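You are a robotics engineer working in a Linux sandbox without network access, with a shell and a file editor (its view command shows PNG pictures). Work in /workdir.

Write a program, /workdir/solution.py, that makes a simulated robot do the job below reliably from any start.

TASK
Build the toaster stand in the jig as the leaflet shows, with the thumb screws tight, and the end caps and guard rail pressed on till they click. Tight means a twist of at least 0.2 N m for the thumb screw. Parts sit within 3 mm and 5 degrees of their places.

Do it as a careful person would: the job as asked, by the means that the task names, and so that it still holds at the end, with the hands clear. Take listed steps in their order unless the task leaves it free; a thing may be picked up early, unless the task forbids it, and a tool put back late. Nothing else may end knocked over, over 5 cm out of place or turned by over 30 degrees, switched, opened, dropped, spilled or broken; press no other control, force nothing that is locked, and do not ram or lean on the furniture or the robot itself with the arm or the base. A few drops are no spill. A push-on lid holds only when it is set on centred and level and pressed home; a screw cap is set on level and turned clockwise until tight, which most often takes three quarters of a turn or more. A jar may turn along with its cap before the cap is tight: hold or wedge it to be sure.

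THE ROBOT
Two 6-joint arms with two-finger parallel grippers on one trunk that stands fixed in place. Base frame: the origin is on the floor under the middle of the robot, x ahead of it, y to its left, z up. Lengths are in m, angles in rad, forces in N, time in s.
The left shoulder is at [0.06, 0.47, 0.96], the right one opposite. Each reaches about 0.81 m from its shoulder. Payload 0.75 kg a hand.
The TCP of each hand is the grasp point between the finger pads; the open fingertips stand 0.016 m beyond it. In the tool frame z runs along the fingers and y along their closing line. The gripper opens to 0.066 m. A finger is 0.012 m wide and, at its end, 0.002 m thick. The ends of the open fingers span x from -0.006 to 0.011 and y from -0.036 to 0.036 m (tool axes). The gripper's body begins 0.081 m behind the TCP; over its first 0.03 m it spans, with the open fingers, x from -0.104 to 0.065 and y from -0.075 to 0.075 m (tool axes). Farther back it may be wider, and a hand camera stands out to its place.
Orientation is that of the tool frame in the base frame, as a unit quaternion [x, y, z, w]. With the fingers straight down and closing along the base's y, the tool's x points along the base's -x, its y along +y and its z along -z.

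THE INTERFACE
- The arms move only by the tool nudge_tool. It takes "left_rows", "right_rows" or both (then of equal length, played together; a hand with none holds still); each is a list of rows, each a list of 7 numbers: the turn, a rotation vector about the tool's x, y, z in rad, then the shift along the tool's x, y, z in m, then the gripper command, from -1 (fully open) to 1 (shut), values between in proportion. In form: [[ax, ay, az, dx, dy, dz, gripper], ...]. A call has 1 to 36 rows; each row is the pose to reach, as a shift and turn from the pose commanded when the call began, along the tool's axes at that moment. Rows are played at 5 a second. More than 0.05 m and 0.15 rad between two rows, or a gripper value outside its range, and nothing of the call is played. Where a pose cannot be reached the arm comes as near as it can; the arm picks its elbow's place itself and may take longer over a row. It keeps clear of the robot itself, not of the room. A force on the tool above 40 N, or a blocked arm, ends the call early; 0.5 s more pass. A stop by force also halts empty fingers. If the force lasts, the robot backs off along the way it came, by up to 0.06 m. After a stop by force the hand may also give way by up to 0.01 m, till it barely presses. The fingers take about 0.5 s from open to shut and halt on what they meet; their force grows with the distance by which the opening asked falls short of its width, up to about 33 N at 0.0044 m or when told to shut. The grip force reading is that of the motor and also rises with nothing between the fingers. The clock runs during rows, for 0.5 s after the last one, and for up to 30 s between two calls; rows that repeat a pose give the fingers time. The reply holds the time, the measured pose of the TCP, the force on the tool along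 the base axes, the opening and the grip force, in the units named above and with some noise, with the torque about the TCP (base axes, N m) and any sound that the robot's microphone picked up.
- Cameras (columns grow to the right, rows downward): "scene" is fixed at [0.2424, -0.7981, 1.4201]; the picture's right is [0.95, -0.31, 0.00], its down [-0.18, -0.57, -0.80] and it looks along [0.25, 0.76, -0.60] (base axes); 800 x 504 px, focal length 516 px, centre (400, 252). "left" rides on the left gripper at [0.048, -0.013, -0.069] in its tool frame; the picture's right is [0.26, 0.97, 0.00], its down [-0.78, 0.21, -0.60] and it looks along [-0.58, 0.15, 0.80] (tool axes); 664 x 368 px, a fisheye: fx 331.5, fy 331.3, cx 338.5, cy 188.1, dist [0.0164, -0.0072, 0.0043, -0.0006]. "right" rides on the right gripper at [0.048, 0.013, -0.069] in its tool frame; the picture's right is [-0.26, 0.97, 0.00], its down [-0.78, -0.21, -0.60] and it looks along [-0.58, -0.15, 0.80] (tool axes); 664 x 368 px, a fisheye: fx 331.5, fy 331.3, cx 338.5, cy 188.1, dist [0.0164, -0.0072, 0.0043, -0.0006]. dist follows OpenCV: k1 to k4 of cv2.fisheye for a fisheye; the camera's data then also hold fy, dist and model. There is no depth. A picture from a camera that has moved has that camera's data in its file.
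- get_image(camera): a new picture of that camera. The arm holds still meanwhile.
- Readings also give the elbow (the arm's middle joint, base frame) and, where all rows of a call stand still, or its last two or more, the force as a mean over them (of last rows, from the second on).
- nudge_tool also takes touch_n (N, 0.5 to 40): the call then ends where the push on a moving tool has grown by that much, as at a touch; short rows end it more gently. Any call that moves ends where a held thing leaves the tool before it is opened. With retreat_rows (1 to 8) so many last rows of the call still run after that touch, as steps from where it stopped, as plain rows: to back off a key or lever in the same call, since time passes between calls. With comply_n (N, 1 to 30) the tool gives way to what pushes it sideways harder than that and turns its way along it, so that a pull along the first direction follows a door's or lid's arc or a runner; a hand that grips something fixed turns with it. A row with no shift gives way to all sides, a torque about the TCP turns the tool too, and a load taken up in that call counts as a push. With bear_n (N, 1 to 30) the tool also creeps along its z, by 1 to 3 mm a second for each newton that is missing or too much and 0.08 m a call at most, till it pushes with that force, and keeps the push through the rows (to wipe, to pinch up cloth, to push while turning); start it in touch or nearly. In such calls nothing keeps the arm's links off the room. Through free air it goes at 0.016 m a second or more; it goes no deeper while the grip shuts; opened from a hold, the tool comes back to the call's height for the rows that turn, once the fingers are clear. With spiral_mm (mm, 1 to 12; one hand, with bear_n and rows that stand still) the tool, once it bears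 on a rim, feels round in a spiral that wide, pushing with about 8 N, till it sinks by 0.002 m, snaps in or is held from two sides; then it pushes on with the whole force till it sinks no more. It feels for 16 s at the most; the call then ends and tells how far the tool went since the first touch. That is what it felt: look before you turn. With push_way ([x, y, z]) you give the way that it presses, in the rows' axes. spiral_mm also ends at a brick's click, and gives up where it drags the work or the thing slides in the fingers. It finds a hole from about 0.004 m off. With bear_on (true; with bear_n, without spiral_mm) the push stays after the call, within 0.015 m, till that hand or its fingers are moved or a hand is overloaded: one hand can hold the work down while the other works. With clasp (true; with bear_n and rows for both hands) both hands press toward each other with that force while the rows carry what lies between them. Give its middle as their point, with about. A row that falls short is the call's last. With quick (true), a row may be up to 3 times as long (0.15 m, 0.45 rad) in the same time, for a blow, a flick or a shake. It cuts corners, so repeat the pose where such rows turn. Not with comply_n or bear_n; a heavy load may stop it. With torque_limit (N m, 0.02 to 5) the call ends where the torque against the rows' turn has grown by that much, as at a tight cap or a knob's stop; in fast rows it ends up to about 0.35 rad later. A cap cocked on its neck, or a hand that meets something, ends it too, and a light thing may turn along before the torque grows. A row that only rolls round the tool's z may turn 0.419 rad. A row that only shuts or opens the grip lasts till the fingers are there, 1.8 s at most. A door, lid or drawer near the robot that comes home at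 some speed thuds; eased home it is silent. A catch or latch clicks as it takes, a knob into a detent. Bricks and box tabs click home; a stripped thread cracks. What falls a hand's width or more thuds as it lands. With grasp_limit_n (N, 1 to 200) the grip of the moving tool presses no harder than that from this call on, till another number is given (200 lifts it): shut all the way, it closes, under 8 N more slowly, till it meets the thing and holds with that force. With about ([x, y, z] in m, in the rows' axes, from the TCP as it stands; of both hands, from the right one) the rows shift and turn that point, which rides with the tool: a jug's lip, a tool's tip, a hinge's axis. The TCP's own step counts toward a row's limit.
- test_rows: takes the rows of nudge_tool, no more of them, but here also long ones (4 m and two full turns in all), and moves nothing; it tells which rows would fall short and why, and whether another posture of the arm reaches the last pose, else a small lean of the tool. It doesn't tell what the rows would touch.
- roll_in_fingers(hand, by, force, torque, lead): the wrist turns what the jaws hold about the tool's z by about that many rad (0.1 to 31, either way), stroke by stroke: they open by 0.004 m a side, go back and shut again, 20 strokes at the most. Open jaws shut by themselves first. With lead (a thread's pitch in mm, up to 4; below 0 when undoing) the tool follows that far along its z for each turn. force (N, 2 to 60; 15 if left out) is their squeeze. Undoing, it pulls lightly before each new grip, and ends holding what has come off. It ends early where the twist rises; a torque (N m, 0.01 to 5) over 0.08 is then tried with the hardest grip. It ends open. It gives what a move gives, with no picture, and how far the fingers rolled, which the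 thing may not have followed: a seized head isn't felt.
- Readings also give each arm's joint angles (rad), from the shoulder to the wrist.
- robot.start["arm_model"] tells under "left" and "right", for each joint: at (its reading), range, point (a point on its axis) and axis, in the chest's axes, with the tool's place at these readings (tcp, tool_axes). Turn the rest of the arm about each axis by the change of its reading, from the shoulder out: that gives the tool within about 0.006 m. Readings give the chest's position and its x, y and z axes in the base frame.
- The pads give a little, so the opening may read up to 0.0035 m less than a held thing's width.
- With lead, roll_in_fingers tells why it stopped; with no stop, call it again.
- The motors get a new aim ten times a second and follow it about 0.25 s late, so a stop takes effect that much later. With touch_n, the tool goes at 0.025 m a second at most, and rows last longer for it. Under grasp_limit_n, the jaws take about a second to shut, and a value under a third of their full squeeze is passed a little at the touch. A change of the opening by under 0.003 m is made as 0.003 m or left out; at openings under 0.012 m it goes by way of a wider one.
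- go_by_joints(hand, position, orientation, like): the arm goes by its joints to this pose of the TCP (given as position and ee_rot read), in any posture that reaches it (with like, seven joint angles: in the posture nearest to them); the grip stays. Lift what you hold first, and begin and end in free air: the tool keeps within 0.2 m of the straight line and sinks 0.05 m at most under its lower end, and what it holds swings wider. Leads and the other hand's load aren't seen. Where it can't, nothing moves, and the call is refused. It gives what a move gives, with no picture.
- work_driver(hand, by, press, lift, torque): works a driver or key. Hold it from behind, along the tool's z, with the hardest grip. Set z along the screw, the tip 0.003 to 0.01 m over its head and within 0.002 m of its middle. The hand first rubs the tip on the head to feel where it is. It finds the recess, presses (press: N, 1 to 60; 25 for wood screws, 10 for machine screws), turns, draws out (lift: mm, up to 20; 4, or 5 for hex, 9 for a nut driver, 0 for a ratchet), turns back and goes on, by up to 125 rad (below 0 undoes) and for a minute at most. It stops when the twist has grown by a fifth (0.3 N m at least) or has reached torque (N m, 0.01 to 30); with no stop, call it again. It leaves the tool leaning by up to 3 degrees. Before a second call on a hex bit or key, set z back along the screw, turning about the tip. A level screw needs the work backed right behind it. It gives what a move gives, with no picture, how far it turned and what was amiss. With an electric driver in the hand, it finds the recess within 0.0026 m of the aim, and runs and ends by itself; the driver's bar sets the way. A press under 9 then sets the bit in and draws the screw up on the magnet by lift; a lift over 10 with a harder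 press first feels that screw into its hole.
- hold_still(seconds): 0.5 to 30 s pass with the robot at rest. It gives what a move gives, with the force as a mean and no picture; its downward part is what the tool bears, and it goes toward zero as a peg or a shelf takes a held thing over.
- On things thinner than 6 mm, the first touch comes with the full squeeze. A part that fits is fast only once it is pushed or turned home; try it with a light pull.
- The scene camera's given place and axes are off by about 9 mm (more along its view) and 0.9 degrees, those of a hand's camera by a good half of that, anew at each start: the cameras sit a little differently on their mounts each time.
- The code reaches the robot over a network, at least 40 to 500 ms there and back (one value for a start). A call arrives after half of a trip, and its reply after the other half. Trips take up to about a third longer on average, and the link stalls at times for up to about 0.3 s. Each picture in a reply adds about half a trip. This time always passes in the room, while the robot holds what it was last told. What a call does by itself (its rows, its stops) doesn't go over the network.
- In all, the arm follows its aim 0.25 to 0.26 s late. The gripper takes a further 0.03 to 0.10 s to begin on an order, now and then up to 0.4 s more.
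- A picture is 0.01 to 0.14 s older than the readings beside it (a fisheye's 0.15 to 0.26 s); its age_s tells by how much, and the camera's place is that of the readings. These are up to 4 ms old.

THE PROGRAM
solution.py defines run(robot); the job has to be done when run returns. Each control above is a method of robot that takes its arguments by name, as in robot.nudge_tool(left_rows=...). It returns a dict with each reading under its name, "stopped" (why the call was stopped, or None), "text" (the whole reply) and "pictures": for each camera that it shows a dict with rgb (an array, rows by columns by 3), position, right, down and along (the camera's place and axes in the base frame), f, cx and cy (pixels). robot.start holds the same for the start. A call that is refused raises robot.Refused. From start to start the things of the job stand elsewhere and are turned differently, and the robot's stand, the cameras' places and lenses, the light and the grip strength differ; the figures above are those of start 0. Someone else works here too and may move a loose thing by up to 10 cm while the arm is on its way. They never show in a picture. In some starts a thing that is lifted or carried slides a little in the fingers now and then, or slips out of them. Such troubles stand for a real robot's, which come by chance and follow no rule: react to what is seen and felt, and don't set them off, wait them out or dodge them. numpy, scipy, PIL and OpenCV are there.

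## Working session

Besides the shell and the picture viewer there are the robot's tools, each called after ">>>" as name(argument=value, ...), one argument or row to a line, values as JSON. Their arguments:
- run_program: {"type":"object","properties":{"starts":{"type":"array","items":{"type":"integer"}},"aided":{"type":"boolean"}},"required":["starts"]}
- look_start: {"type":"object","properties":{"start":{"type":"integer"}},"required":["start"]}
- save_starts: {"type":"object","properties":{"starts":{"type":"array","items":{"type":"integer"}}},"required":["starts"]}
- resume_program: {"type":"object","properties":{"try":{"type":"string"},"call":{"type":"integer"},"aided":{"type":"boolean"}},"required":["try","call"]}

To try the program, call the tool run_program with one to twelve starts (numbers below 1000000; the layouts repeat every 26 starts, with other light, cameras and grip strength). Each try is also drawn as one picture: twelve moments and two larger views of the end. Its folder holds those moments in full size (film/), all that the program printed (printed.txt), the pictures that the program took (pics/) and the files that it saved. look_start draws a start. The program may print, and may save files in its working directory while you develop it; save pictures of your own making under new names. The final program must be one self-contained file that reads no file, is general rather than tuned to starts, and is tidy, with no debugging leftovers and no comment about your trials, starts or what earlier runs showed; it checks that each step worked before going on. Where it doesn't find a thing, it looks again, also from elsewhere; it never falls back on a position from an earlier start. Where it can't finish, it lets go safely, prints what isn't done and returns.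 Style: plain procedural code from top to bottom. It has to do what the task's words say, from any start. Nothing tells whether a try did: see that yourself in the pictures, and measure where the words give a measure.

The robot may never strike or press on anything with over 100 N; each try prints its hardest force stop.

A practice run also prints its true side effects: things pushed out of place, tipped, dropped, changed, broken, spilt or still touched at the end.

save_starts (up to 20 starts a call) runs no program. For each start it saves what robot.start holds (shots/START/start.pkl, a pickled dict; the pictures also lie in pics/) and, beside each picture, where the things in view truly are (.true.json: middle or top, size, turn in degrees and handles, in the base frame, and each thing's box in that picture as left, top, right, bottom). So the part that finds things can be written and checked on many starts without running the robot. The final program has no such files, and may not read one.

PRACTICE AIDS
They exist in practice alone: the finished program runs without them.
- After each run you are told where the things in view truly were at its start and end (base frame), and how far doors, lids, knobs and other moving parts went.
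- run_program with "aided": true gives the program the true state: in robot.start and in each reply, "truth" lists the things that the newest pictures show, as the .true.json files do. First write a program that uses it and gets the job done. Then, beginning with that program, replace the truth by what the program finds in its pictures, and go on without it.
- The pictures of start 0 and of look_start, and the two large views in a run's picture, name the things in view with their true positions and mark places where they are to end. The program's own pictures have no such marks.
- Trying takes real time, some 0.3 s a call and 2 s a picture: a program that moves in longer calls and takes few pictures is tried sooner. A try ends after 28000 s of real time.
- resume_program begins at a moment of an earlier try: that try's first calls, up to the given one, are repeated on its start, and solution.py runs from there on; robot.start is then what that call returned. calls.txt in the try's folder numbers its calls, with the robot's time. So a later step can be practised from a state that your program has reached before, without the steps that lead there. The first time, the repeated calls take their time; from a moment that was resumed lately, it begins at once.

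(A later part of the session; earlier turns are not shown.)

>>> run_program(
  starts=[78,79,80,81,82,83,84,85,86],
)

```text
start 78: the program ran to its end; ended at 111 s after 41 calls; force stops 0; side effects: none; picture: runs/033_start78/film.png
truly, at the start (base frame, m): assembly jig middle [0.603, -0.04, 0.764], turned -90.0 degrees; side frame middle [0.518, -0.41, 0.851], turned 90.0 degrees; side frame middle [0.518, -0.475, 0.851], turned 90.0 degrees; cross brace middle [0.456, -0.26, 0.764], turned 5.0 degrees; cross brace middle [0.518, -0.312, 0.764], turned 0.0 degrees; cross brace middle [0.518, -0.356, 0.764], turned 0.0 degrees; steel shelf middle [0.523, 0.272, 0.77], turned 0.0 degrees; utensil hook middle [0.414, 0.094, 0.754], turned -103.0 degrees; utensil hook middle [0.418, 0.01, 0.784], turned -90.0 degrees; utensil hook middle [0.394, 0.04, 0.754], turned 84.0 degrees; utensil hook middle [0.418, -0.09, 0.784], turned -90.0 degrees; utensil hook middle [0.436, -0.188, 0.754], turned 140.0 degrees; guard rail middle [0.523, 0.415, 0.781], turned 0.0 degrees; thumb screw middle [0.413, 0.147, 0.763], turned 87.0 degrees; end cap middle [0.406, -0.032, 0.758], turned 35.0 degrees; thumb screw middle [0.361, 0.067, 0.77], turned -90.0 degrees
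truly, at the end (base frame, m): assembly jig middle [0.603, -0.04, 0.764], turned -90.0 degrees; side frame middle [0.518, -0.41, 0.851], turned 90.0 degrees; side frame middle [0.518, -0.475, 0.851], turned 90.0 degrees; cross brace middle [0.456, -0.26, 0.764], turned 5.0 degrees; cross brace middle [0.518, -0.312, 0.764], turned 0.0 degrees; cross brace middle [0.518, -0.356, 0.764], turned 0.0 degrees; steel shelf middle [0.523, 0.272, 0.77], turned 0.0 degrees; utensil hook middle [0.414, 0.094, 0.754], turned -103.0 degrees; utensil hook middle [0.418, 0.01, 0.784], turned -90.0 degrees; utensil hook middle [0.394, 0.04, 0.754], turned 84.0 degrees; utensil hook middle [0.418, -0.09, 0.784], turned -90.0 degrees; utensil hook middle [0.436, -0.188, 0.754], turned 140.0 degrees; guard rail middle [0.523, 0.415, 0.781], turned 0.0 degrees; thumb screw middle [0.413, 0.147, 0.763], turned 87.0 degrees; end cap middle [0.406, -0.032, 0.758], turned 35.0 degrees; thumb screw middle [0.361, 0.067, 0.77], turned -90.0 degrees
{'shelf tray': 0, 'small tray': 0} 268 MB

start 79: the program ran to its end; ended at 124 s after 40 calls; force stops 0; side effects: none; picture: runs/033_start79/film.png
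truly, at the start (base frame, m): assembly jig middle [0.553, -0.04, 0.764], turned -90.0 degrees; side frame middle [0.468, -0.41, 0.851], turned 90.0 degrees; side frame middle [0.468, -0.475, 0.851], turned 90.0 degrees; cross brace middle [0.447, -0.261, 0.764], turned 179.0 degrees; cross brace middle [0.468, -0.312, 0.764], turned 0.0 degrees; cross brace middle [0.468, -0.356, 0.764], turned 0.0 degrees; steel shelf middle [0.473, 0.272, 0.77], turned 0.0 degrees; utensil hook middle [0.354, 0.006, 0.754], turned -161.0 degrees; utensil hook middle [0.4, 0.119, 0.749], turned -179.0 degrees; utensil hook middle [0.376, -0.194, 0.754], turned -64.0 degrees; utensil hook middle [0.344, 0.071, 0.754], turned -98.0 degrees; utensil hook middle [0.352, -0.13, 0.754], turned 75.0 degrees; guard rail middle [0.473, 0.415, 0.781], turned 0.0 degrees; thumb screw middle [0.311, 0.113, 0.77], turned -90.0 degrees; end cap middle [0.311, -0.072, 0.758], turned -90.0 degrees; thumb screw middle [0.311, 0.067, 0.77], turned -90.0 degrees
truly, at the end (base frame, m): assembly jig middle [0.553, -0.04, 0.764], turned -90.0 degrees; side frame middle [0.468, -0.41, 0.851], turned 90.0 degrees; side frame middle [0.468, -0.475, 0.851], turned 90.0 degrees; cross brace middle [0.447, -0.261, 0.764], turned 179.0 degrees; cross brace middle [0.468, -0.312, 0.764], turned 0.0 degrees; cross brace middle [0.468, -0.356, 0.764], turned 0.0 degrees; steel shelf middle [0.473, 0.272, 0.77], turned 0.0 degrees; utensil hook middle [0.354, 0.006, 0.754], turned -161.0 degrees; utensil hook middle [0.4, 0.119, 0.749], turned -179.0 degrees; utensil hook middle [0.376, -0.194, 0.754], turned -64.0 degrees; utensil hook middle [0.344, 0.071, 0.754], turned -98.0 degrees; utensil hook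 middle [0.352, -0.13, 0.754], turned 75.0 degrees; guard rail middle [0.473, 0.415, 0.781], turned 0.0 degrees; thumb screw middle [0.311, 0.113, 0.77], turned -90.0 degrees; end cap middle [0.311, -0.072, 0.758], turned -90.0 degrees; thumb screw middle [0.311, 0.067, 0.77], turned -90.0 degrees
{'shelf tray': 0, 'hook': 4} 261 MB

start 80: the program ran to its end; ended at 114 s after 41 calls; force stops 0; side effects: none; picture: runs/033_start80/film.png
truly, at the start (base frame, m): assembly jig middle [0.603, -0.09, 0.764], turned -90.0 degrees; side frame middle [0.518, -0.46, 0.851], turned 90.0 degrees; side frame middle [0.518, -0.525, 0.851], turned 90.0 degrees; cross brace middle [0.518, -0.318, 0.764], turned 0.0 degrees; cross brace middle [0.518, -0.362, 0.764], turned 0.0 degrees; cross brace middle [0.518, -0.406, 0.764], turned 0.0 degrees; steel shelf middle [0.523, 0.222, 0.77], turned 0.0 degrees; utensil hook middle [0.386, 0.034, 0.754], turned -34.0 degrees; utensil hook middle [0.43, 0.066, 0.754], turned -173.0 degrees; utensil hook middle [0.397, -0.109, 0.754], turned 111.0 degrees; utensil hook middle [0.435, -0.261, 0.754], turned 125.0 degrees; utensil hook middle [0.396, -0.176, 0.754], turned 69.0 degrees; guard rail middle [0.523, 0.365, 0.781], turned 0.0 degrees; thumb screw middle [0.342, 0.068, 0.758], turned -127.0 degrees; end cap middle [0.361, -0.122, 0.758], turned -90.0 degrees; thumb screw middle [0.399, -0.031, 0.758], turned 95.0 degrees
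truly, at the end (base frame, m): assembly jig middle [0.603, -0.09, 0.764], turned -90.0 degrees; side frame middle [0.518, -0.46, 0.851], turned 90.0 degrees; side frame middle [0.518, -0.525, 0.851], turned 90.0 degrees; cross brace middle [0.518, -0.318, 0.764], turned 0.0 degrees; cross brace middle [0.518, -0.362, 0.764], turned 0.0 degrees; cross brace middle [0.518, -0.406, 0.764], turned 0.0 degrees; steel shelf middle [0.523, 0.222, 0.77], turned 0.0 degrees; utensil hook middle [0.386, 0.034, 0.754], turned -34.0 degrees; utensil hook middle [0.43, 0.066, 0.754], turned -173.0 degrees; utensil hook middle [0.397, -0.109, 0.754], turned 111.0 degrees; utensil hook middle [0.435, -0.261, 0.754], turned 125.0 degrees; utensil hook middle [0.396, -0.176, 0.754], turned 69.0 degrees; thumb screw middle [0.342, 0.068, 0.758], turned -127.0 degrees; end cap middle [0.361, -0.122, 0.758], turned -90.0 degrees; thumb screw middle [0.399, -0.031, 0.758], turned 95.0 degrees; end cap middle [0.361, -0.164, 0.758], turned -90.0 degrees
{} 258 MB

start 81: the program ran to its end; ended at 117 s after 40 calls; force stops 0; side effects: none; picture: runs/033_start81/film.png
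truly, at the start (base frame, m): assembly jig middle [0.573, -0.189, 0.764], turned 93.0 degrees; side frame middle [0.468, -0.56, 0.851], turned 90.0 degrees; side frame middle [0.468, -0.625, 0.851], turned 90.0 degrees; cross brace middle [0.468, -0.418, 0.764], turned 0.0 degrees; cross brace middle [0.468, -0.462, 0.764], turned 0.0 degrees; cross brace middle [0.468, -0.506, 0.764], turned 0.0 degrees; steel shelf middle [0.472, 0.119, 0.77], turned 2.0 degrees; utensil hook middle [0.349, -0.112, 0.754], turned -180.0 degrees; utensil hook middle [0.396, -0.354, 0.752], turned 159.0 degrees; utensil hook middle [0.368, -0.19, 0.784], turned -90.0 degrees; utensil hook middle [0.349, -0.25, 0.754], turned 133.0 degrees; utensil hook middle [0.351, -0.304, 0.754], turned -134.0 degrees; guard rail middle [0.468, 0.262, 0.781], turned 2.0 degrees; thumb screw middle [0.346, -0.044, 0.758], turned -167.0 degrees; end cap middle [0.311, -0.222, 0.758], turned -90.0 degrees; thumb screw middle [0.311, -0.083, 0.77], turned -90.0 degrees
truly, at the end (base frame, m): assembly jig middle [0.573, -0.189, 0.764], turned 93.0 degrees; side frame middle [0.468, -0.56, 0.851], turned 90.0 degrees; side frame middle [0.468, -0.625, 0.851], turned 90.0 degrees; cross brace middle [0.468, -0.418, 0.764], turned 0.0 degrees; cross brace middle [0.468, -0.462, 0.764], turned 0.0 degrees; cross brace middle [0.468, -0.506, 0.764], turned 0.0 degrees; steel shelf middle [0.472, 0.119, 0.77], turned 2.0 degrees; utensil hook middle [0.349, -0.112, 0.754], turned -180.0 degrees; utensil hook middle [0.396, -0.354, 0.752], turned 159.0 degrees; utensil hook middle [0.368, -0.19, 0.784], turned -90.0 degrees; utensil hook middle [0.349, -0.25, 0.754], turned 133.0 degrees; utensil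 hook middle [0.351, -0.304, 0.754], turned -134.0 degrees; guard rail middle [0.468, 0.262, 0.781], turned 2.0 degrees; thumb screw middle [0.346, -0.044, 0.758], turned -167.0 degrees; end cap middle [0.311, -0.222, 0.758], turned -90.0 degrees; thumb screw middle [0.311, -0.083, 0.77], turned -90.0 degrees
{'frame': 1, 'small tray': 0} 262 MB

start 82: the program ran to its end; ended at 115 s after 40 calls; force stops 0; side effects: none; picture: runs/033_start82/film.png
truly, at the start (base frame, m): assembly jig middle [0.603, -0.04, 0.764], turned -90.0 degrees; side frame middle [0.53, -0.399, 0.851], turned 90.0 degrees; side frame middle [0.53, -0.464, 0.851], turned 90.0 degrees; cross brace middle [0.53, -0.257, 0.764], turned 0.0 degrees; cross brace middle [0.524, -0.296, 0.764], turned 175.0 degrees; cross brace middle [0.53, -0.345, 0.764], turned 0.0 degrees; steel shelf middle [0.529, 0.268, 0.77], turned 1.0 degrees; utensil hook middle [0.418, 0.06, 0.784], turned -90.0 degrees; utensil hook middle [0.407, 0.107, 0.754], turned 68.0 degrees; utensil hook middle [0.424, -0.177, 0.754], turned 101.0 degrees; utensil hook middle [0.418, -0.09, 0.784], turned -90.0 degrees; utensil hook middle [0.418, -0.14, 0.784], turned -90.0 degrees; guard rail middle [0.527, 0.411, 0.781], turned 1.0 degrees; thumb screw middle [0.37, 0.09, 0.758], turned 6.0 degrees; end cap middle [0.361, -0.072, 0.758], turned -90.0 degrees; thumb screw middle [0.342, 0.048, 0.757], turned 134.0 degrees
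truly, at the end (base frame, m): assembly jig middle [0.603, -0.04, 0.764], turned -90.0 degrees; side frame middle [0.53, -0.399, 0.851], turned 90.0 degrees; side frame middle [0.53, -0.464, 0.851], turned 90.0 degrees; cross brace middle [0.53, -0.257, 0.764], turned 0.0 degrees; cross brace middle [0.524, -0.296, 0.764], turned 175.0 degrees; cross brace middle [0.53, -0.345, 0.764], turned 0.0 degrees; steel shelf middle [0.529, 0.268, 0.77], turned 1.0 degrees; utensil hook middle [0.418, 0.06, 0.784], turned -90.0 degrees; utensil hook middle [0.407, 0.107, 0.754], turned 68.0 degrees; utensil hook middle [0.424, -0.177, 0.754], turned 101.0 degrees; utensil hook middle [0.418, -0.09, 0.784], turned -90.0 degrees; utensil hook middle [0.418, -0.14, 0.784], turned -90.0 degrees; guard rail middle [0.527, 0.411, 0.781], turned 1.0 degrees; thumb screw middle [0.37, 0.09, 0.758], turned 6.0 degrees; end cap middle [0.361, -0.072, 0.758], turned -90.0 degrees; thumb screw middle [0.342, 0.048, 0.757], turned 134.0 degrees
{'shelf': 0, 'shelf tray': 0, 'small tray': 0, 'screw': 0, 'hook': 2} 266 MB

start 83: the program ran to its end; ended at 118 s after 41 calls; force stops 0; side effects: none; picture: runs/033_start83/film.png
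truly, at the start (base frame, m): assembly jig middle [0.553, -0.04, 0.764], turned -90.0 degrees; side frame middle [0.468, -0.41, 0.851], turned 90.0 degrees; side frame middle [0.468, -0.475, 0.851], turned 90.0 degrees; cross brace middle [0.468, -0.268, 0.764], turned 0.0 degrees; cross brace middle [0.468, -0.312, 0.764], turned 0.0 degrees; cross brace middle [0.468, -0.356, 0.764], turned 0.0 degrees; steel shelf middle [0.473, 0.272, 0.77], turned 0.0 degrees; utensil hook middle [0.311, 0.144, 0.756], turned -65.0 degrees; utensil hook middle [0.354, 0.008, 0.754], turned 82.0 degrees; utensil hook middle [0.396, -0.18, 0.765], turned 53.0 degrees; utensil hook middle [0.285, 0.122, 0.76], turned -150.0 degrees; utensil hook middle [0.351, -0.144, 0.754], turned -164.0 degrees; guard rail middle [0.473, 0.415, 0.781], turned 0.0 degrees; thumb screw middle [0.282, 0.093, 0.755], turned 129.0 degrees; end cap middle [0.311, -0.072, 0.758], turned -90.0 degrees; thumb screw middle [0.379, 0.118, 0.758], turned 12.0 degrees
truly, at the end (base frame, m): assembly jig middle [0.553, -0.04, 0.764], turned -90.0 degrees; side frame middle [0.468, -0.41, 0.851], turned 90.0 degrees; side frame middle [0.468, -0.475, 0.851], turned 90.0 degrees; cross brace middle [0.468, -0.268, 0.764], turned 0.0 degrees; cross brace middle [0.468, -0.312, 0.764], turned 0.0 degrees; cross brace middle [0.468, -0.356, 0.764], turned 0.0 degrees; steel shelf middle [0.473, 0.272, 0.77], turned 0.0 degrees; utensil hook middle [0.311, 0.144, 0.756], turned -65.0 degrees; utensil hook middle [0.354, 0.008, 0.754], turned 82.0 degrees; utensil hook middle [0.396, -0.18, 0.765], turned 53.0 degrees; utensil hook middle [0.285, 0.122, 0.76], turned -150.0 degrees; utensil hook middle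 [0.351, -0.144, 0.754], turned -164.0 degrees; guard rail middle [0.473, 0.415, 0.781], turned 0.0 degrees; thumb screw middle [0.282, 0.093, 0.755], turned 129.0 degrees; end cap middle [0.311, -0.072, 0.758], turned -90.0 degrees; thumb screw middle [0.379, 0.118, 0.758], turned 12.0 degrees
{'screw': 3, 'hook': 4} 261 MB

start 84: the program ran to its end; ended at 114 s after 40 calls; force stops 0; side effects: none; picture: runs/033_start84/film.png
truly, at the start (base frame, m): assembly jig middle [0.553, -0.19, 0.764], turned -90.0 degrees; side frame middle [0.468, -0.56, 0.851], turned 90.0 degrees; side frame middle [0.468, -0.625, 0.851], turned 90.0 degrees; cross brace middle [0.468, -0.418, 0.764], turned 0.0 degrees; cross brace middle [0.468, -0.462, 0.764], turned 0.0 degrees; cross brace middle [0.468, -0.506, 0.764], turned 0.0 degrees; steel shelf middle [0.473, 0.122, 0.77], turned 0.0 degrees; utensil hook middle [0.368, -0.09, 0.784], turned -90.0 degrees; utensil hook middle [0.377, -0.347, 0.754], turned 123.0 degrees; utensil hook middle [0.368, -0.19, 0.784], turned -90.0 degrees; utensil hook middle [0.352, -0.117, 0.754], turned -6.0 degrees; utensil hook middle [0.355, -0.225, 0.754], turned 17.0 degrees; guard rail middle [0.473, 0.265, 0.781], turned 0.0 degrees; thumb screw middle [0.277, -0.066, 0.749], turned 23.0 degrees; end cap middle [0.311, -0.222, 0.758], turned -90.0 degrees; thumb screw middle [0.311, -0.083, 0.77], turned -90.0 degrees
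truly, at the end (base frame, m): assembly jig middle [0.553, -0.19, 0.764], turned -90.0 degrees; side frame middle [0.468, -0.56, 0.851], turned 90.0 degrees; side frame middle [0.468, -0.625, 0.851], turned 90.0 degrees; cross brace middle [0.468, -0.418, 0.764], turned 0.0 degrees; cross brace middle [0.468, -0.462, 0.764], turned 0.0 degrees; cross brace middle [0.468, -0.506, 0.764], turned 0.0 degrees; steel shelf middle [0.473, 0.122, 0.77], turned 0.0 degrees; utensil hook middle [0.368, -0.09, 0.784], turned -90.0 degrees; utensil hook middle [0.377, -0.347, 0.754], turned 123.0 degrees; utensil hook middle [0.368, -0.19, 0.784], turned -90.0 degrees; utensil hook middle [0.352, -0.117, 0.754], turned -6.0 degrees; utensil hook middle [0.355, -0.225, 0.754], turned 17.0 degrees; guard rail middle [0.473, 0.265, 0.781], turned 0.0 degrees; thumb screw middle [0.277, -0.066, 0.749], turned 23.0 degrees; end cap middle [0.311, -0.222, 0.758], turned -90.0 degrees; thumb screw middle [0.311, -0.083, 0.77], turned -90.0 degrees
{'shelf tray': 0} 261 MB

start 85: the program ran to its end; ended at 114 s after 40 calls; force stops 0; side effects: none; picture: runs/033_start85/film.png
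truly, at the start (base frame, m): assembly jig middle [0.553, -0.19, 0.764], turned -90.0 degrees; side frame middle [0.468, -0.56, 0.851], turned 90.0 degrees; side frame middle [0.468, -0.625, 0.851], turned 90.0 degrees; cross brace middle [0.546, -0.374, 0.747], turned 1.0 degrees; cross brace middle [0.468, -0.462, 0.764], turned 0.0 degrees; cross brace middle [0.468, -0.506, 0.764], turned 0.0 degrees; steel shelf middle [0.473, 0.122, 0.77], turned 0.0 degrees; utensil hook middle [0.363, -0.041, 0.754], turned 150.0 degrees; utensil hook middle [0.374, -0.145, 0.784], turned 37.0 degrees; utensil hook middle [0.368, -0.19, 0.784], turned -90.0 degrees; utensil hook middle [0.368, -0.24, 0.784], turned -92.0 degrees; utensil hook middle [0.369, -0.27, 0.754], turned -102.0 degrees; guard rail middle [0.473, 0.265, 0.781], turned 0.0 degrees; thumb screw middle [0.311, -0.037, 0.77], turned -90.0 degrees; end cap middle [0.311, -0.222, 0.758], turned -90.0 degrees; thumb screw middle [0.311, -0.083, 0.77], turned -90.0 degrees
truly, at the end (base frame, m): assembly jig middle [0.553, -0.19, 0.764], turned -90.0 degrees; side frame middle [0.468, -0.56, 0.851], turned 90.0 degrees; side frame middle [0.468, -0.625, 0.851], turned 90.0 degrees; cross brace middle [0.546, -0.374, 0.747], turned 1.0 degrees; cross brace middle [0.468, -0.462, 0.764], turned 0.0 degrees; cross brace middle [0.468, -0.506, 0.764], turned 0.0 degrees; steel shelf middle [0.473, 0.122, 0.77], turned 0.0 degrees; utensil hook middle [0.363, -0.041, 0.754], turned 150.0 degrees; utensil hook middle [0.374, -0.145, 0.784], turned 37.0 degrees; utensil hook middle [0.368, -0.19, 0.784], turned -90.0 degrees; utensil hook middle [0.368, -0.24, 0.784], turned -92.0 degrees; utensil hook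 middle [0.369, -0.27, 0.754], turned -102.0 degrees; guard rail middle [0.473, 0.265, 0.781], turned 0.0 degrees; thumb screw middle [0.311, -0.037, 0.77], turned -90.0 degrees; end cap middle [0.311, -0.222, 0.758], turned -90.0 degrees; thumb screw middle [0.311, -0.083, 0.77], turned -90.0 degrees
{} 266 MB

start 86: the program ran to its end; ended at 112 s after 40 calls; force stops 0; side effects: none; picture: runs/033_start86/film.png
truly, at the start (base frame, m): assembly jig middle [0.603, -0.14, 0.764], turned -90.0 degrees; side frame middle [0.518, -0.51, 0.851], turned 90.0 degrees; side frame middle [0.518, -0.575, 0.851], turned 90.0 degrees; cross brace middle [0.518, -0.368, 0.764], turned 0.0 degrees; cross brace middle [0.518, -0.412, 0.764], turned 0.0 degrees; cross brace middle [0.518, -0.456, 0.764], turned 0.0 degrees; steel shelf middle [0.525, 0.167, 0.77], turned 0.0 degrees; utensil hook middle [0.415, -0.002, 0.754], turned 93.0 degrees; utensil hook middle [0.412, -0.281, 0.754], turned -39.0 degrees; utensil hook middle [0.42, -0.134, 0.754], turned -131.0 degrees; utensil hook middle [0.418, -0.19, 0.784], turned -90.0 degrees; utensil hook middle [0.418, -0.24, 0.784], turned -90.0 degrees; guard rail middle [0.526, 0.31, 0.781], turned 0.0 degrees; thumb screw middle [0.361, 0.013, 0.77], turned -90.0 degrees; end cap middle [0.361, -0.172, 0.758], turned -90.0 degrees; thumb screw middle [0.38, -0.012, 0.758], turned 76.0 degrees
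truly, at the end (base frame, m): assembly jig middle [0.603, -0.14, 0.764], turned -90.0 degrees; side frame middle [0.518, -0.51, 0.851], turned 90.0 degrees; side frame middle [0.518, -0.575, 0.851], turned 90.0 degrees; cross brace middle [0.518, -0.368, 0.764], turned 0.0 degrees; cross brace middle [0.518, -0.412, 0.764], turned 0.0 degrees; cross brace middle [0.518, -0.456, 0.764], turned 0.0 degrees; steel shelf middle [0.525, 0.167, 0.77], turned 0.0 degrees; utensil hook middle [0.415, -0.002, 0.754], turned 93.0 degrees; utensil hook middle [0.412, -0.281, 0.754], turned -39.0 degrees; utensil hook middle [0.42, -0.134, 0.754], turned -131.0 degrees; utensil hook middle [0.418, -0.19, 0.784], turned -90.0 degrees; utensil hook middle [0.418, -0.24, 0.784], turned -90.0 degrees; guard rail middle [0.526, 0.31, 0.781], turned 0.0 degrees; thumb screw middle [0.361, 0.013, 0.77], turned -90.0 degrees; end cap middle [0.361, -0.172, 0.758], turned -90.0 degrees; thumb screw middle [0.38, -0.012, 0.758], turned 76.0 degrees
{} 261 MB
```

```bash
cd /workdir; wc -l src/*.py devx.py; ls
```

```text
   250 src/a_base.py
   130 src/b_forms.py
   253 src/c_vision.py
   125 src/d_arms.py
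   255 src/e_world.py
   218 src/f_plan.py
   151 src/g_move.py
    80 src/h_look.py
   254 src/i_find.py
   243 src/j_grasp.py
    64 src/k_seats.py
   324 src/l_hands.py
   169 src/m_fasten.py
   174 src/z_job.py
   162 devx.py
  2852 total
L.sh
__pycache__
ba0.py
ba1.pkl
ba1.py
ba2.py
build.py
clean.py
dev.py
devx.py
fake.py
final.py
fing.pkl
fing.py
fing2.py
geom.py
kin1.py
kin2.py
lg.py
pics
runs
sheet.py
shots
solution.py
src
src_bak1
src_bak2
start0
sub.py
t1.py
t10.py
t11.py
t12.py
t13.py
t14.py
t15.py
t16.py
t17.py
t18.py
t19.py
t2.py
t20.py
t21.py
t3.py
t4.py
t5.py
t6.py
t7.py
t8.py
t9.py
tr.py
v
```

```bash
cd /workdir; cat src/a_base.py src/b_forms.py
```

```text
import itertools
import os

os.environ.setdefault("OPENBLAS_NUM_THREADS", "1")

from types import SimpleNamespace as Record

import cv2
import numpy as np
from scipy.spatial.distance import cdist
from scipy.spatial.transform import Rotation

cv2.setNumThreads(1)

MM = 0.001
DEG = np.pi / 180
HANDS = ("left", "right")
X, Y, Z = np.eye(3)
RANDOM = np.random.default_rng(0)
def trace(*a): pass  #D
def mark_point(*a): pass  #D


# ---------------------------------------------------------------- poses

def unit(v):
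    v = np.asarray(v, float)
    return v / np.maximum(np.linalg.norm(v, axis=-1, keepdims=True), 1e-12)


def norm(v):
    return float(np.linalg.norm(v))


def skew(v):
    return np.array([[0, -v[2], v[1]], [v[2], 0, -v[0]], [-v[1], v[0], 0.0]])


def turn(rotvec):
    return cv2.Rodrigues(np.asarray(rotvec, float))[0]


def rotvec_of(R):
    return Rotation.from_matrix(R).as_rotvec()


def pose(p=(0, 0, 0), R=None):
    T = np.eye(4)
    T[:3, 3] = p
    if R is not None:
        T[:3, :3] = R
    return T


def inverse(T):
    return np.linalg.inv(T)


def carry(T, points):
    return np.asarray(points, float) @ T[:3, :3].T + T[:3, 3]


def shifted(T, shift):
    return pose(T[:3, 3] + shift, T[:3, :3])


def turned(T, rotvec, about=None):
    """T turned in the base frame about a point, by default its own origin."""
    about = T[:3, 3] if about is None else np.asarray(about)
    R = turn(rotvec)
    return pose(about + R @ (T[:3, 3] - about), R @ T[:3, :3])


def moved(T, step):
    """T after a step: a turn about its origin and a shift, in the base frame."""
    return pose(T[:3, 3] + step[3:], turn(step[:3]) @ T[:3, :3])


def step_between(A, B):
    return np.concatenate([rotvec_of(B[:3, :3] @ A[:3, :3].T), B[:3, 3] - A[:3, 3]])


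def step_at(source, target):
    """Matrix that restates a small step about one point as a step about another."""
    M = np.eye(6)
    M[3:, :3] = -skew(np.asarray(target) - source)
    return M


def both(R):
    M = np.zeros((6, 6))
    M[:3, :3] = M[3:, 3:] = R
    return M


def yaw_of(T):
    return float(np.arctan2(T[1, 0], T[0, 0]))


def axes_from(z, y):
    """Axes with this z, and with y as near to the given one as it can be."""
    z = unit(z)
    x = unit(np.cross(y, z))
    return np.column_stack([x, np.cross(z, x), z])


def any_axes(z):
    return axes_from(z, Y if abs(unit(z)[1]) < 0.9 else X)


# ---------------------------------------------------------------- shapes (sizes in mm)

def loft(bottom, top, tone):
    """Convex piece between two outlines with the same number of corners."""
    n = len(bottom)
    corners = np.vstack([bottom, top]).astype(float) * MM
    faces = [list(range(n)), list(range(n, 2 * n))]
    faces += [[i, (i + 1) % n, n + (i + 1) % n, n + i] for i in range(n)]
    middle = corners.mean(0)
    planes = []
    for face in faces:
        c = corners[face] - corners[face].mean(0)
        normal = unit(np.cross(c, np.roll(c, -1, 0)).sum(0))
        normal *= np.sign(normal @ (corners[face].mean(0) - middle))
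        planes.append([*normal, (corners[face] @ normal).mean()])
    planes = np.array(planes)
    edges = []
    for i in range(n):
        j = (i + 1) % n
        edges += [(i, j, 0, 2 + i), (n + i, n + j, 1, 2 + i), (i, n + i, 2 + (i - 1) % n, 2 + i)]
    lines = [(corners[a], corners[b], planes[f, :3], planes[g, :3]) for a, b, f, g in edges]
    return Record(corners=corners, planes=planes, lines=lines, tone=tone, rounding=0.0, smooth=False)


def oblong(x, y, half_x, half_y, z):
    return [(x + a * half_x, y + b * half_y, z) for a, b in ((-1, -1), (1, -1), (1, 1), (-1, 1))]


def box(x, y, half_x, half_y, low, high, tone):
    return loft(oblong(x, y, half_x, half_y, low), oblong(x, y, half_x, half_y, high), tone)


def circle(centre, radius, axis=Z, n=20):
    a = np.arange(n) * 2 * np.pi / n
    return np.asarray(centre) + radius * np.column_stack([np.cos(a), np.sin(a), 0 * a]) @ any_axes(axis).T


def rod(a, b, radius, tone, end_radius=None, n=20):
    axis = np.subtract(b, a)
    piece = loft(circle(a, radius, axis, n), circle(b, end_radius or radius, axis, n), tone)
    piece.rounding, piece.smooth = radius * MM if norm(axis[:2]) == 0 else 0.0, tone != "brass"
    return piece


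def mark(outline, normal=Z, closed=True):
    """Outline drawn on a face, such as the rim of a hole."""
    c = np.asarray(outline, float) * MM
    lines = [(a, b, normal, normal) for a, b in zip(c, np.roll(c, -1, 0) if closed else c[1:])]
    return Record(corners=c, planes=None, lines=lines, tone="mark", smooth=False)


TONES = ("mark", "dark", "orange", "teal", "brass", "white", "steel", "wood", "plain")
TONE_WEIGHTS = np.array([0, 0.7, 4, 2, 1, 0.5, 0, 0.7, 0])


def scattered(points, count):
    """Some of the points, as far from each other as can be."""
    chosen, gaps = [], np.linalg.norm(points - points.mean(0), axis=1)
    for _ in range(count):
        chosen.append(points[gaps.argmax()])
        gaps = np.minimum(gaps if len(chosen) > 1 else 9, np.linalg.norm(points - chosen[-1], axis=1))
    return np.array(chosen, np.float32)


def shape(pieces, pitch=1.0):
    """Points along the edges of the pieces, and the planes that bound them."""
    solids = [p for p in pieces if p.planes is not None]
    rows = []
    for piece in pieces:
        own = []
        for a, b, left, right in piece.lines if piece.tone != "plain" else []:
            n = max(1, int(norm(b - a) / (pitch * MM) + 0.4))
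            at = a + (np.arange(n)[:, None] + 0.5) / n * (b - a)
            rest = [*unit(b - a), *left, *right, norm(b - a) / n, TONES.index(piece.tone),
                    piece.smooth or 0.8 < left @ right < 0.999]
            own.append(np.hstack([at, np.tile(rest, (n, 1))]))
        if own:
            own = np.vstack(own)
            for other in solids:
                if other is not piece and piece.planes is not None:
                    inside = (own[:, :3] @ other.planes[:, :3].T < other.planes[:, 3] - 0.02 * MM).all(1)
                    own = own[~inside]
            rows.append(own)
    rows = np.vstack(rows) if rows else np.zeros((0, 15))
    planes = np.zeros((len(solids), 12, 4))
    for i, piece in enumerate(solids):
        sides = len(piece.planes) - 2
        kept = [0, 1] + [2 + k * sides // 10 for k in range(10)]
        planes[i] = piece.planes[kept]
    middles = np.array([p.corners.mean(0) for p in solids])
    radii = np.array([np.linalg.norm(p.corners - m, axis=1).max() for p, m in zip(solids, middles)])
    corners = np.vstack([p.corners for p in pieces])
    boxes = np.array([[*(p.corners.min(0) + p.corners.max(0)) / 2, *np.ptp(p.corners, axis=0) / 2, p.rounding] for p in solids])
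    centre = np.average(boxes[:, :3], 0, boxes[:, 3:6].prod(1)) if solids else None
    return Record(points=rows[:, :3], tangents=rows[:, 3:6], left=rows[:, 6:9], right=rows[:, 9:12],
                  pitch=rows[:, 12], tone=rows[:, 13].astype(int), smooth=rows[:, 14] > 0,
                  rank=(np.arange(len(rows)) * 0.618034) % 1, planes=planes, middles=middles, radii=radii, centre=centre,
                  corners=corners, boxes=boxes.astype(np.float32), low=corners.min(0), high=corners.max(0),
                  balls=np.pad(scattered(rows[:, :3], 100), ((0, 0), (0, 1))) if len(rows) else None)


def placed_planes(form, T):
    normals = form.planes[..., :3] @ T[:3, :3].T
    return np.concatenate([normals, form.planes[..., 3:] + (normals @ T[:3, 3])[..., None]], -1)


def gather(placed):
    """The convex pieces of several placed shapes in one record."""
    if not placed:
        return Record(planes=np.zeros((0, 12, 4)), middles=np.zeros((0, 3)), radii=np.zeros(0))
    return Record(planes=np.concatenate([placed_planes(f, T) for f, T in placed]),
                  middles=np.vstack([carry(T, f.middles) for f, T in placed]),
                  radii=np.concatenate([f.radii for f, _ in placed]))


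def joined(*records):
    return Record(**{name: np.concatenate([getattr(record, name) for record in records]) for name in vars(records[0])})


def crossings(eye, rays, length, pieces, margin):
    """How far each ray goes before it enters a piece, grown by the margin; its length if it enters none."""
    to = pieces.middles - eye
    along = rays @ to.T
    reach = pieces.radii + max(margin, 0) * 3
    near = ((to ** 2).sum(1) - along ** 2 < reach ** 2) & (along - reach < length[:, None]) & (along > -reach)
    i, k = np.nonzero(near)
    room = (pieces.planes[..., 3] + margin - pieces.planes[..., :3] @ eye)[k]
    rate = np.einsum("nfc,nc->nf", pieces.planes[k, :, :3], rays[i])
    at = room / np.where(np.abs(rate) < 1e-9, 1e-9, rate)
    enter = np.where(rate <= -1e-9, at, 0).max(1)
    leave = np.where(rate > -1e-9, at, 9).min(1)
    out = length.copy()
    np.minimum.at(out, i[enter < leave], enter[enter < leave])
    return out


def hidden(eye, points, pieces, margin):
    """Which points lie behind a piece, grown by the margin, as seen from the eye."""
    length = np.linalg.norm(points - eye, axis=1)
    return crossings(eye, unit(points - eye), length, pieces, margin) < length - 0.5 * MM - 2 * max(margin, 0)


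# ---------------------------------------------------------------- the things (sizes in mm, z up)

TABLE = 0.74
SIDES = (-1, 1)
POST_X, FRAME_Y = 102.5, 140
BRACE_X = (60, 0, -60)
SCREW_X = 45
BUSH_X, BUSH_Y = 77, 100
POCKET_X, POCKET_PITCH = -98.3, 50


def wire(path, radius, tone="steel"):
    return [rod(a, b, radius, tone) for a, b in zip(path, path[1:])]


def jig_pieces():
    pieces = [box(0, 0, 125, 170, 0, 12, "steel")]
    for x in SIDES:
        for y in SIDES:
            pieces += [box(x * POST_X, y * FRAME_Y, 14, 14, 12, 48, "orange"),
                       mark(oblong(x * POST_X, y * FRAME_Y, 10.2, 10.2, 48))]
    return pieces


def frame_pieces():
    """The posts stand on z = 0 and the tabs point along y."""
    pieces = [box(x * POST_X, 0, 7.5, 7.5, 0, 205, "dark") for x in SIDES]
    pieces += [box(0, 0, 96, 7.47, low, low + 15, "dark") for low in (46, 155)]
    for x in BRACE_X:
        pieces += [box(x, 16.7, 8, 9.3, 46, 49, "dark"), rod((x, 20, 49), (x, 20, 62), 3, "steel"),
                   rod((x, 20, 62), (x, 20, 67), 3, "steel", 1)]
    pieces += [rod((0, 0, 170), (0, 0, 177), 4, "steel"), rod((0, 0, 177), (0, 0, 182), 4, "steel", 1.3)]
    return pieces + [mark(circle((x * SCREW_X, 0, 170), 3.3)) for x in SIDES]


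def brace_pieces():
    return [box(0, 0, 129, 7.5, -7.5, 7.5, "dark")] + [mark(circle((x * 120, 0, 7.5), 3.5)) for x in SIDES]


def shelf_pieces():
    """The pockets are on the side of -x."""
    pieces = [box(0, 0, 91.9, 167.9, 0.1, 4, "dark")]
    for side in SIDES:
        pieces += [box(side * 91, 0, 1, 168, 0, 18, "dark"), box(0, side * 167, 91.97, 1, 0, 18, "dark"),
                   rod((BUSH_X, side * BUSH_Y, 4), (BUSH_X, side * BUSH_Y, 17), 5.7, "steel")]
        pieces += [mark(circle((x * SCREW_X, side * FRAME_Y, 4), 3.8 if x else 4.4)) for x in (-1, 0, 1)]
    for k in range(-2, 3):
        pieces += [box(POCKET_X, k * POCKET_PITCH, 6.3, 8.5, 4, 18, "steel"),
                   mark(oblong(POCKET_X, k * POCKET_PITCH, 4.4, 6.6, 18))]
    return pieces


def screw_pieces():
    """The collar's underside is at z = 0."""
    return [rod((0, 0, 15), (0, 0, 27), 12.6, "brass"), rod((0, 0, 0), (0, 0, 15), 7, "steel"),
            rod((0, 0, -12), (0, 0, 0), 3, "steel")]


def rail_pieces():
    bend = [(88 + 12 * np.cos(a), 0, 49 + 12 * np.sin(a)) for a in np.linspace(0, np.pi / 2, 4)]
    half = [(100, 0, 0)] + bend
    return wire(half + [(-x, y, z) for x, y, z in half[::-1]], 3)


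def hook_pieces():
    """The tab hangs from the origin; the wire is on the side of -x."""
    bend = [(-21 + 10 * np.cos(a), 0, -32 - 10 * np.sin(a)) for a in np.linspace(0, np.pi, 7)]
    return [box(-5, 0, 9.6, 6.9, 0, 13, "white"), box(0, 0, 2.7, 5.1, -16.5, 0, "white"),
            *wire([(-11, 0, 0), *bend, (-31, 0, -24)], 1.5)]


def frame_tray_pieces():
    pieces = [box(0, 30.5, 150, 134.5, 0, 8.3, "wood")]
    for x in SIDES:
        pieces += [box(x * POST_X, y, 14, 14, 8.3, 28, "wood") for y in (-9, -74)]
        pieces.append(box(x * 80, 98, 4, 55, 8.3, 16.5, "wood"))
    return pieces


def shelf_tray_pieces():
    bushes = [rod((x * BUSH_Y, 143, 8.3), (x * BUSH_Y, 143, 29), 8, "wood") for x in SIDES]
    return [box(0, 28, 175, 135, 0, 8.3, "wood")] + bushes + [box(x * 90, 6.5, 5, 85, 8.3, 20.3, "wood") for x in SIDES]


def small_tray_pieces():
    pieces = [box(32, 0, 55, 175, 0, 8.3, "wood"), box(81.5, 0, 4, 125, 8.3, 58.5, "wood")]
    pieces += [box(71.2, k * POCKET_PITCH, 6.3, 8.5, 44.5, 58.5, "wood") for k in range(-2, 3)]
    return pieces + [rod((0, 153 - 46.3 * k, 8.3), (0, 153 - 46.3 * k, 22.7), 10, "wood") for k in range(4)]


def finger_pieces(side):
    """One finger in the tool's axes, with its tip at y = 0."""
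    sections = [(16, -0.3, 9.4, 0, 2.1), (-37, -18.6, 19.8, 5.3, 24), (-41, -20, 26, 5.7, 26),
                (-50, -23, 29.5, 6, 28), (-81, -25, 24, 6, 34)]
    rings = [oblong((a + b) / 2, side * (c + d) / 2, (b - a) / 2, (d - c) / 2, z) for z, a, b, c, d in sections]
    return [loft(a, b, "plain") for a, b in zip(rings, rings[1:])]


def finger_lines(side):
    """The edges of a finger that its own camera sees."""
    lines = [((9.7, 3, 13.4), (18.2, 20.6, -28)), ((8, 0.1, 16), (1.2, 0, 16)), ((-0.9, 0.2, 14.2), (-19.3, 5.1, -39)),
             ((4.1, 2.2, -5.6), (10.6, 5.4, -38.2)), ((1.8, 2.2, -5.9), (-8.9, 5.1, -36.3))]
    return [mark(np.multiply(line, (1, side, 1)), unit(X - Z), closed=False) for line in lines]


def hand_pieces():
    return [box(0, 0, 30, 75, -108, -81, "plain"), box(0, 0, 28, 32, -215, -108, "plain"),
            box(-80, 0, 24, 22, -132, -86, "plain"), box(-45, 0, 20, 22, -135, -105, "plain")]


FORMS = {
    "jig": shape(jig_pieces(), 1.5),
    "frame": shape(frame_pieces(), 1.5),
    "brace": shape(brace_pieces(), 1.5),
    "shelf": shape(shelf_pieces(), 1.5),
    "screw": shape(screw_pieces(), 0.8),
    "cap": shape([box(0, 0, 10.9, 10.9, 0, 18, "teal"), mark(oblong(0, 0, 8, 8, 0), -Z)], 0.8),
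    "rail": shape(rail_pieces(), 1.5),
    "hook": shape(hook_pieces(), 0.8),
    "frame tray": shape(frame_tray_pieces(), 2),
    "shelf tray": shape(shelf_tray_pieces(), 2),
    "small tray": shape(small_tray_pieces(), 2),
    "stand": shape([box(0, 0, 180, 600, 0, 840, "plain")] + [box(60, y * 470, 75, 75, 840, 1000, "plain") for y in SIDES]),
    "hand": shape(hand_pieces()),
    "link": shape([box(0, 0, 32, 32, -10, 300, "plain")]),
}
FINGER_HULLS = {side: shape(finger_pieces(side)) for side in SIDES}
FINGER_LINES = {side: shape(finger_lines(side), 0.5) for side in SIDES}
```

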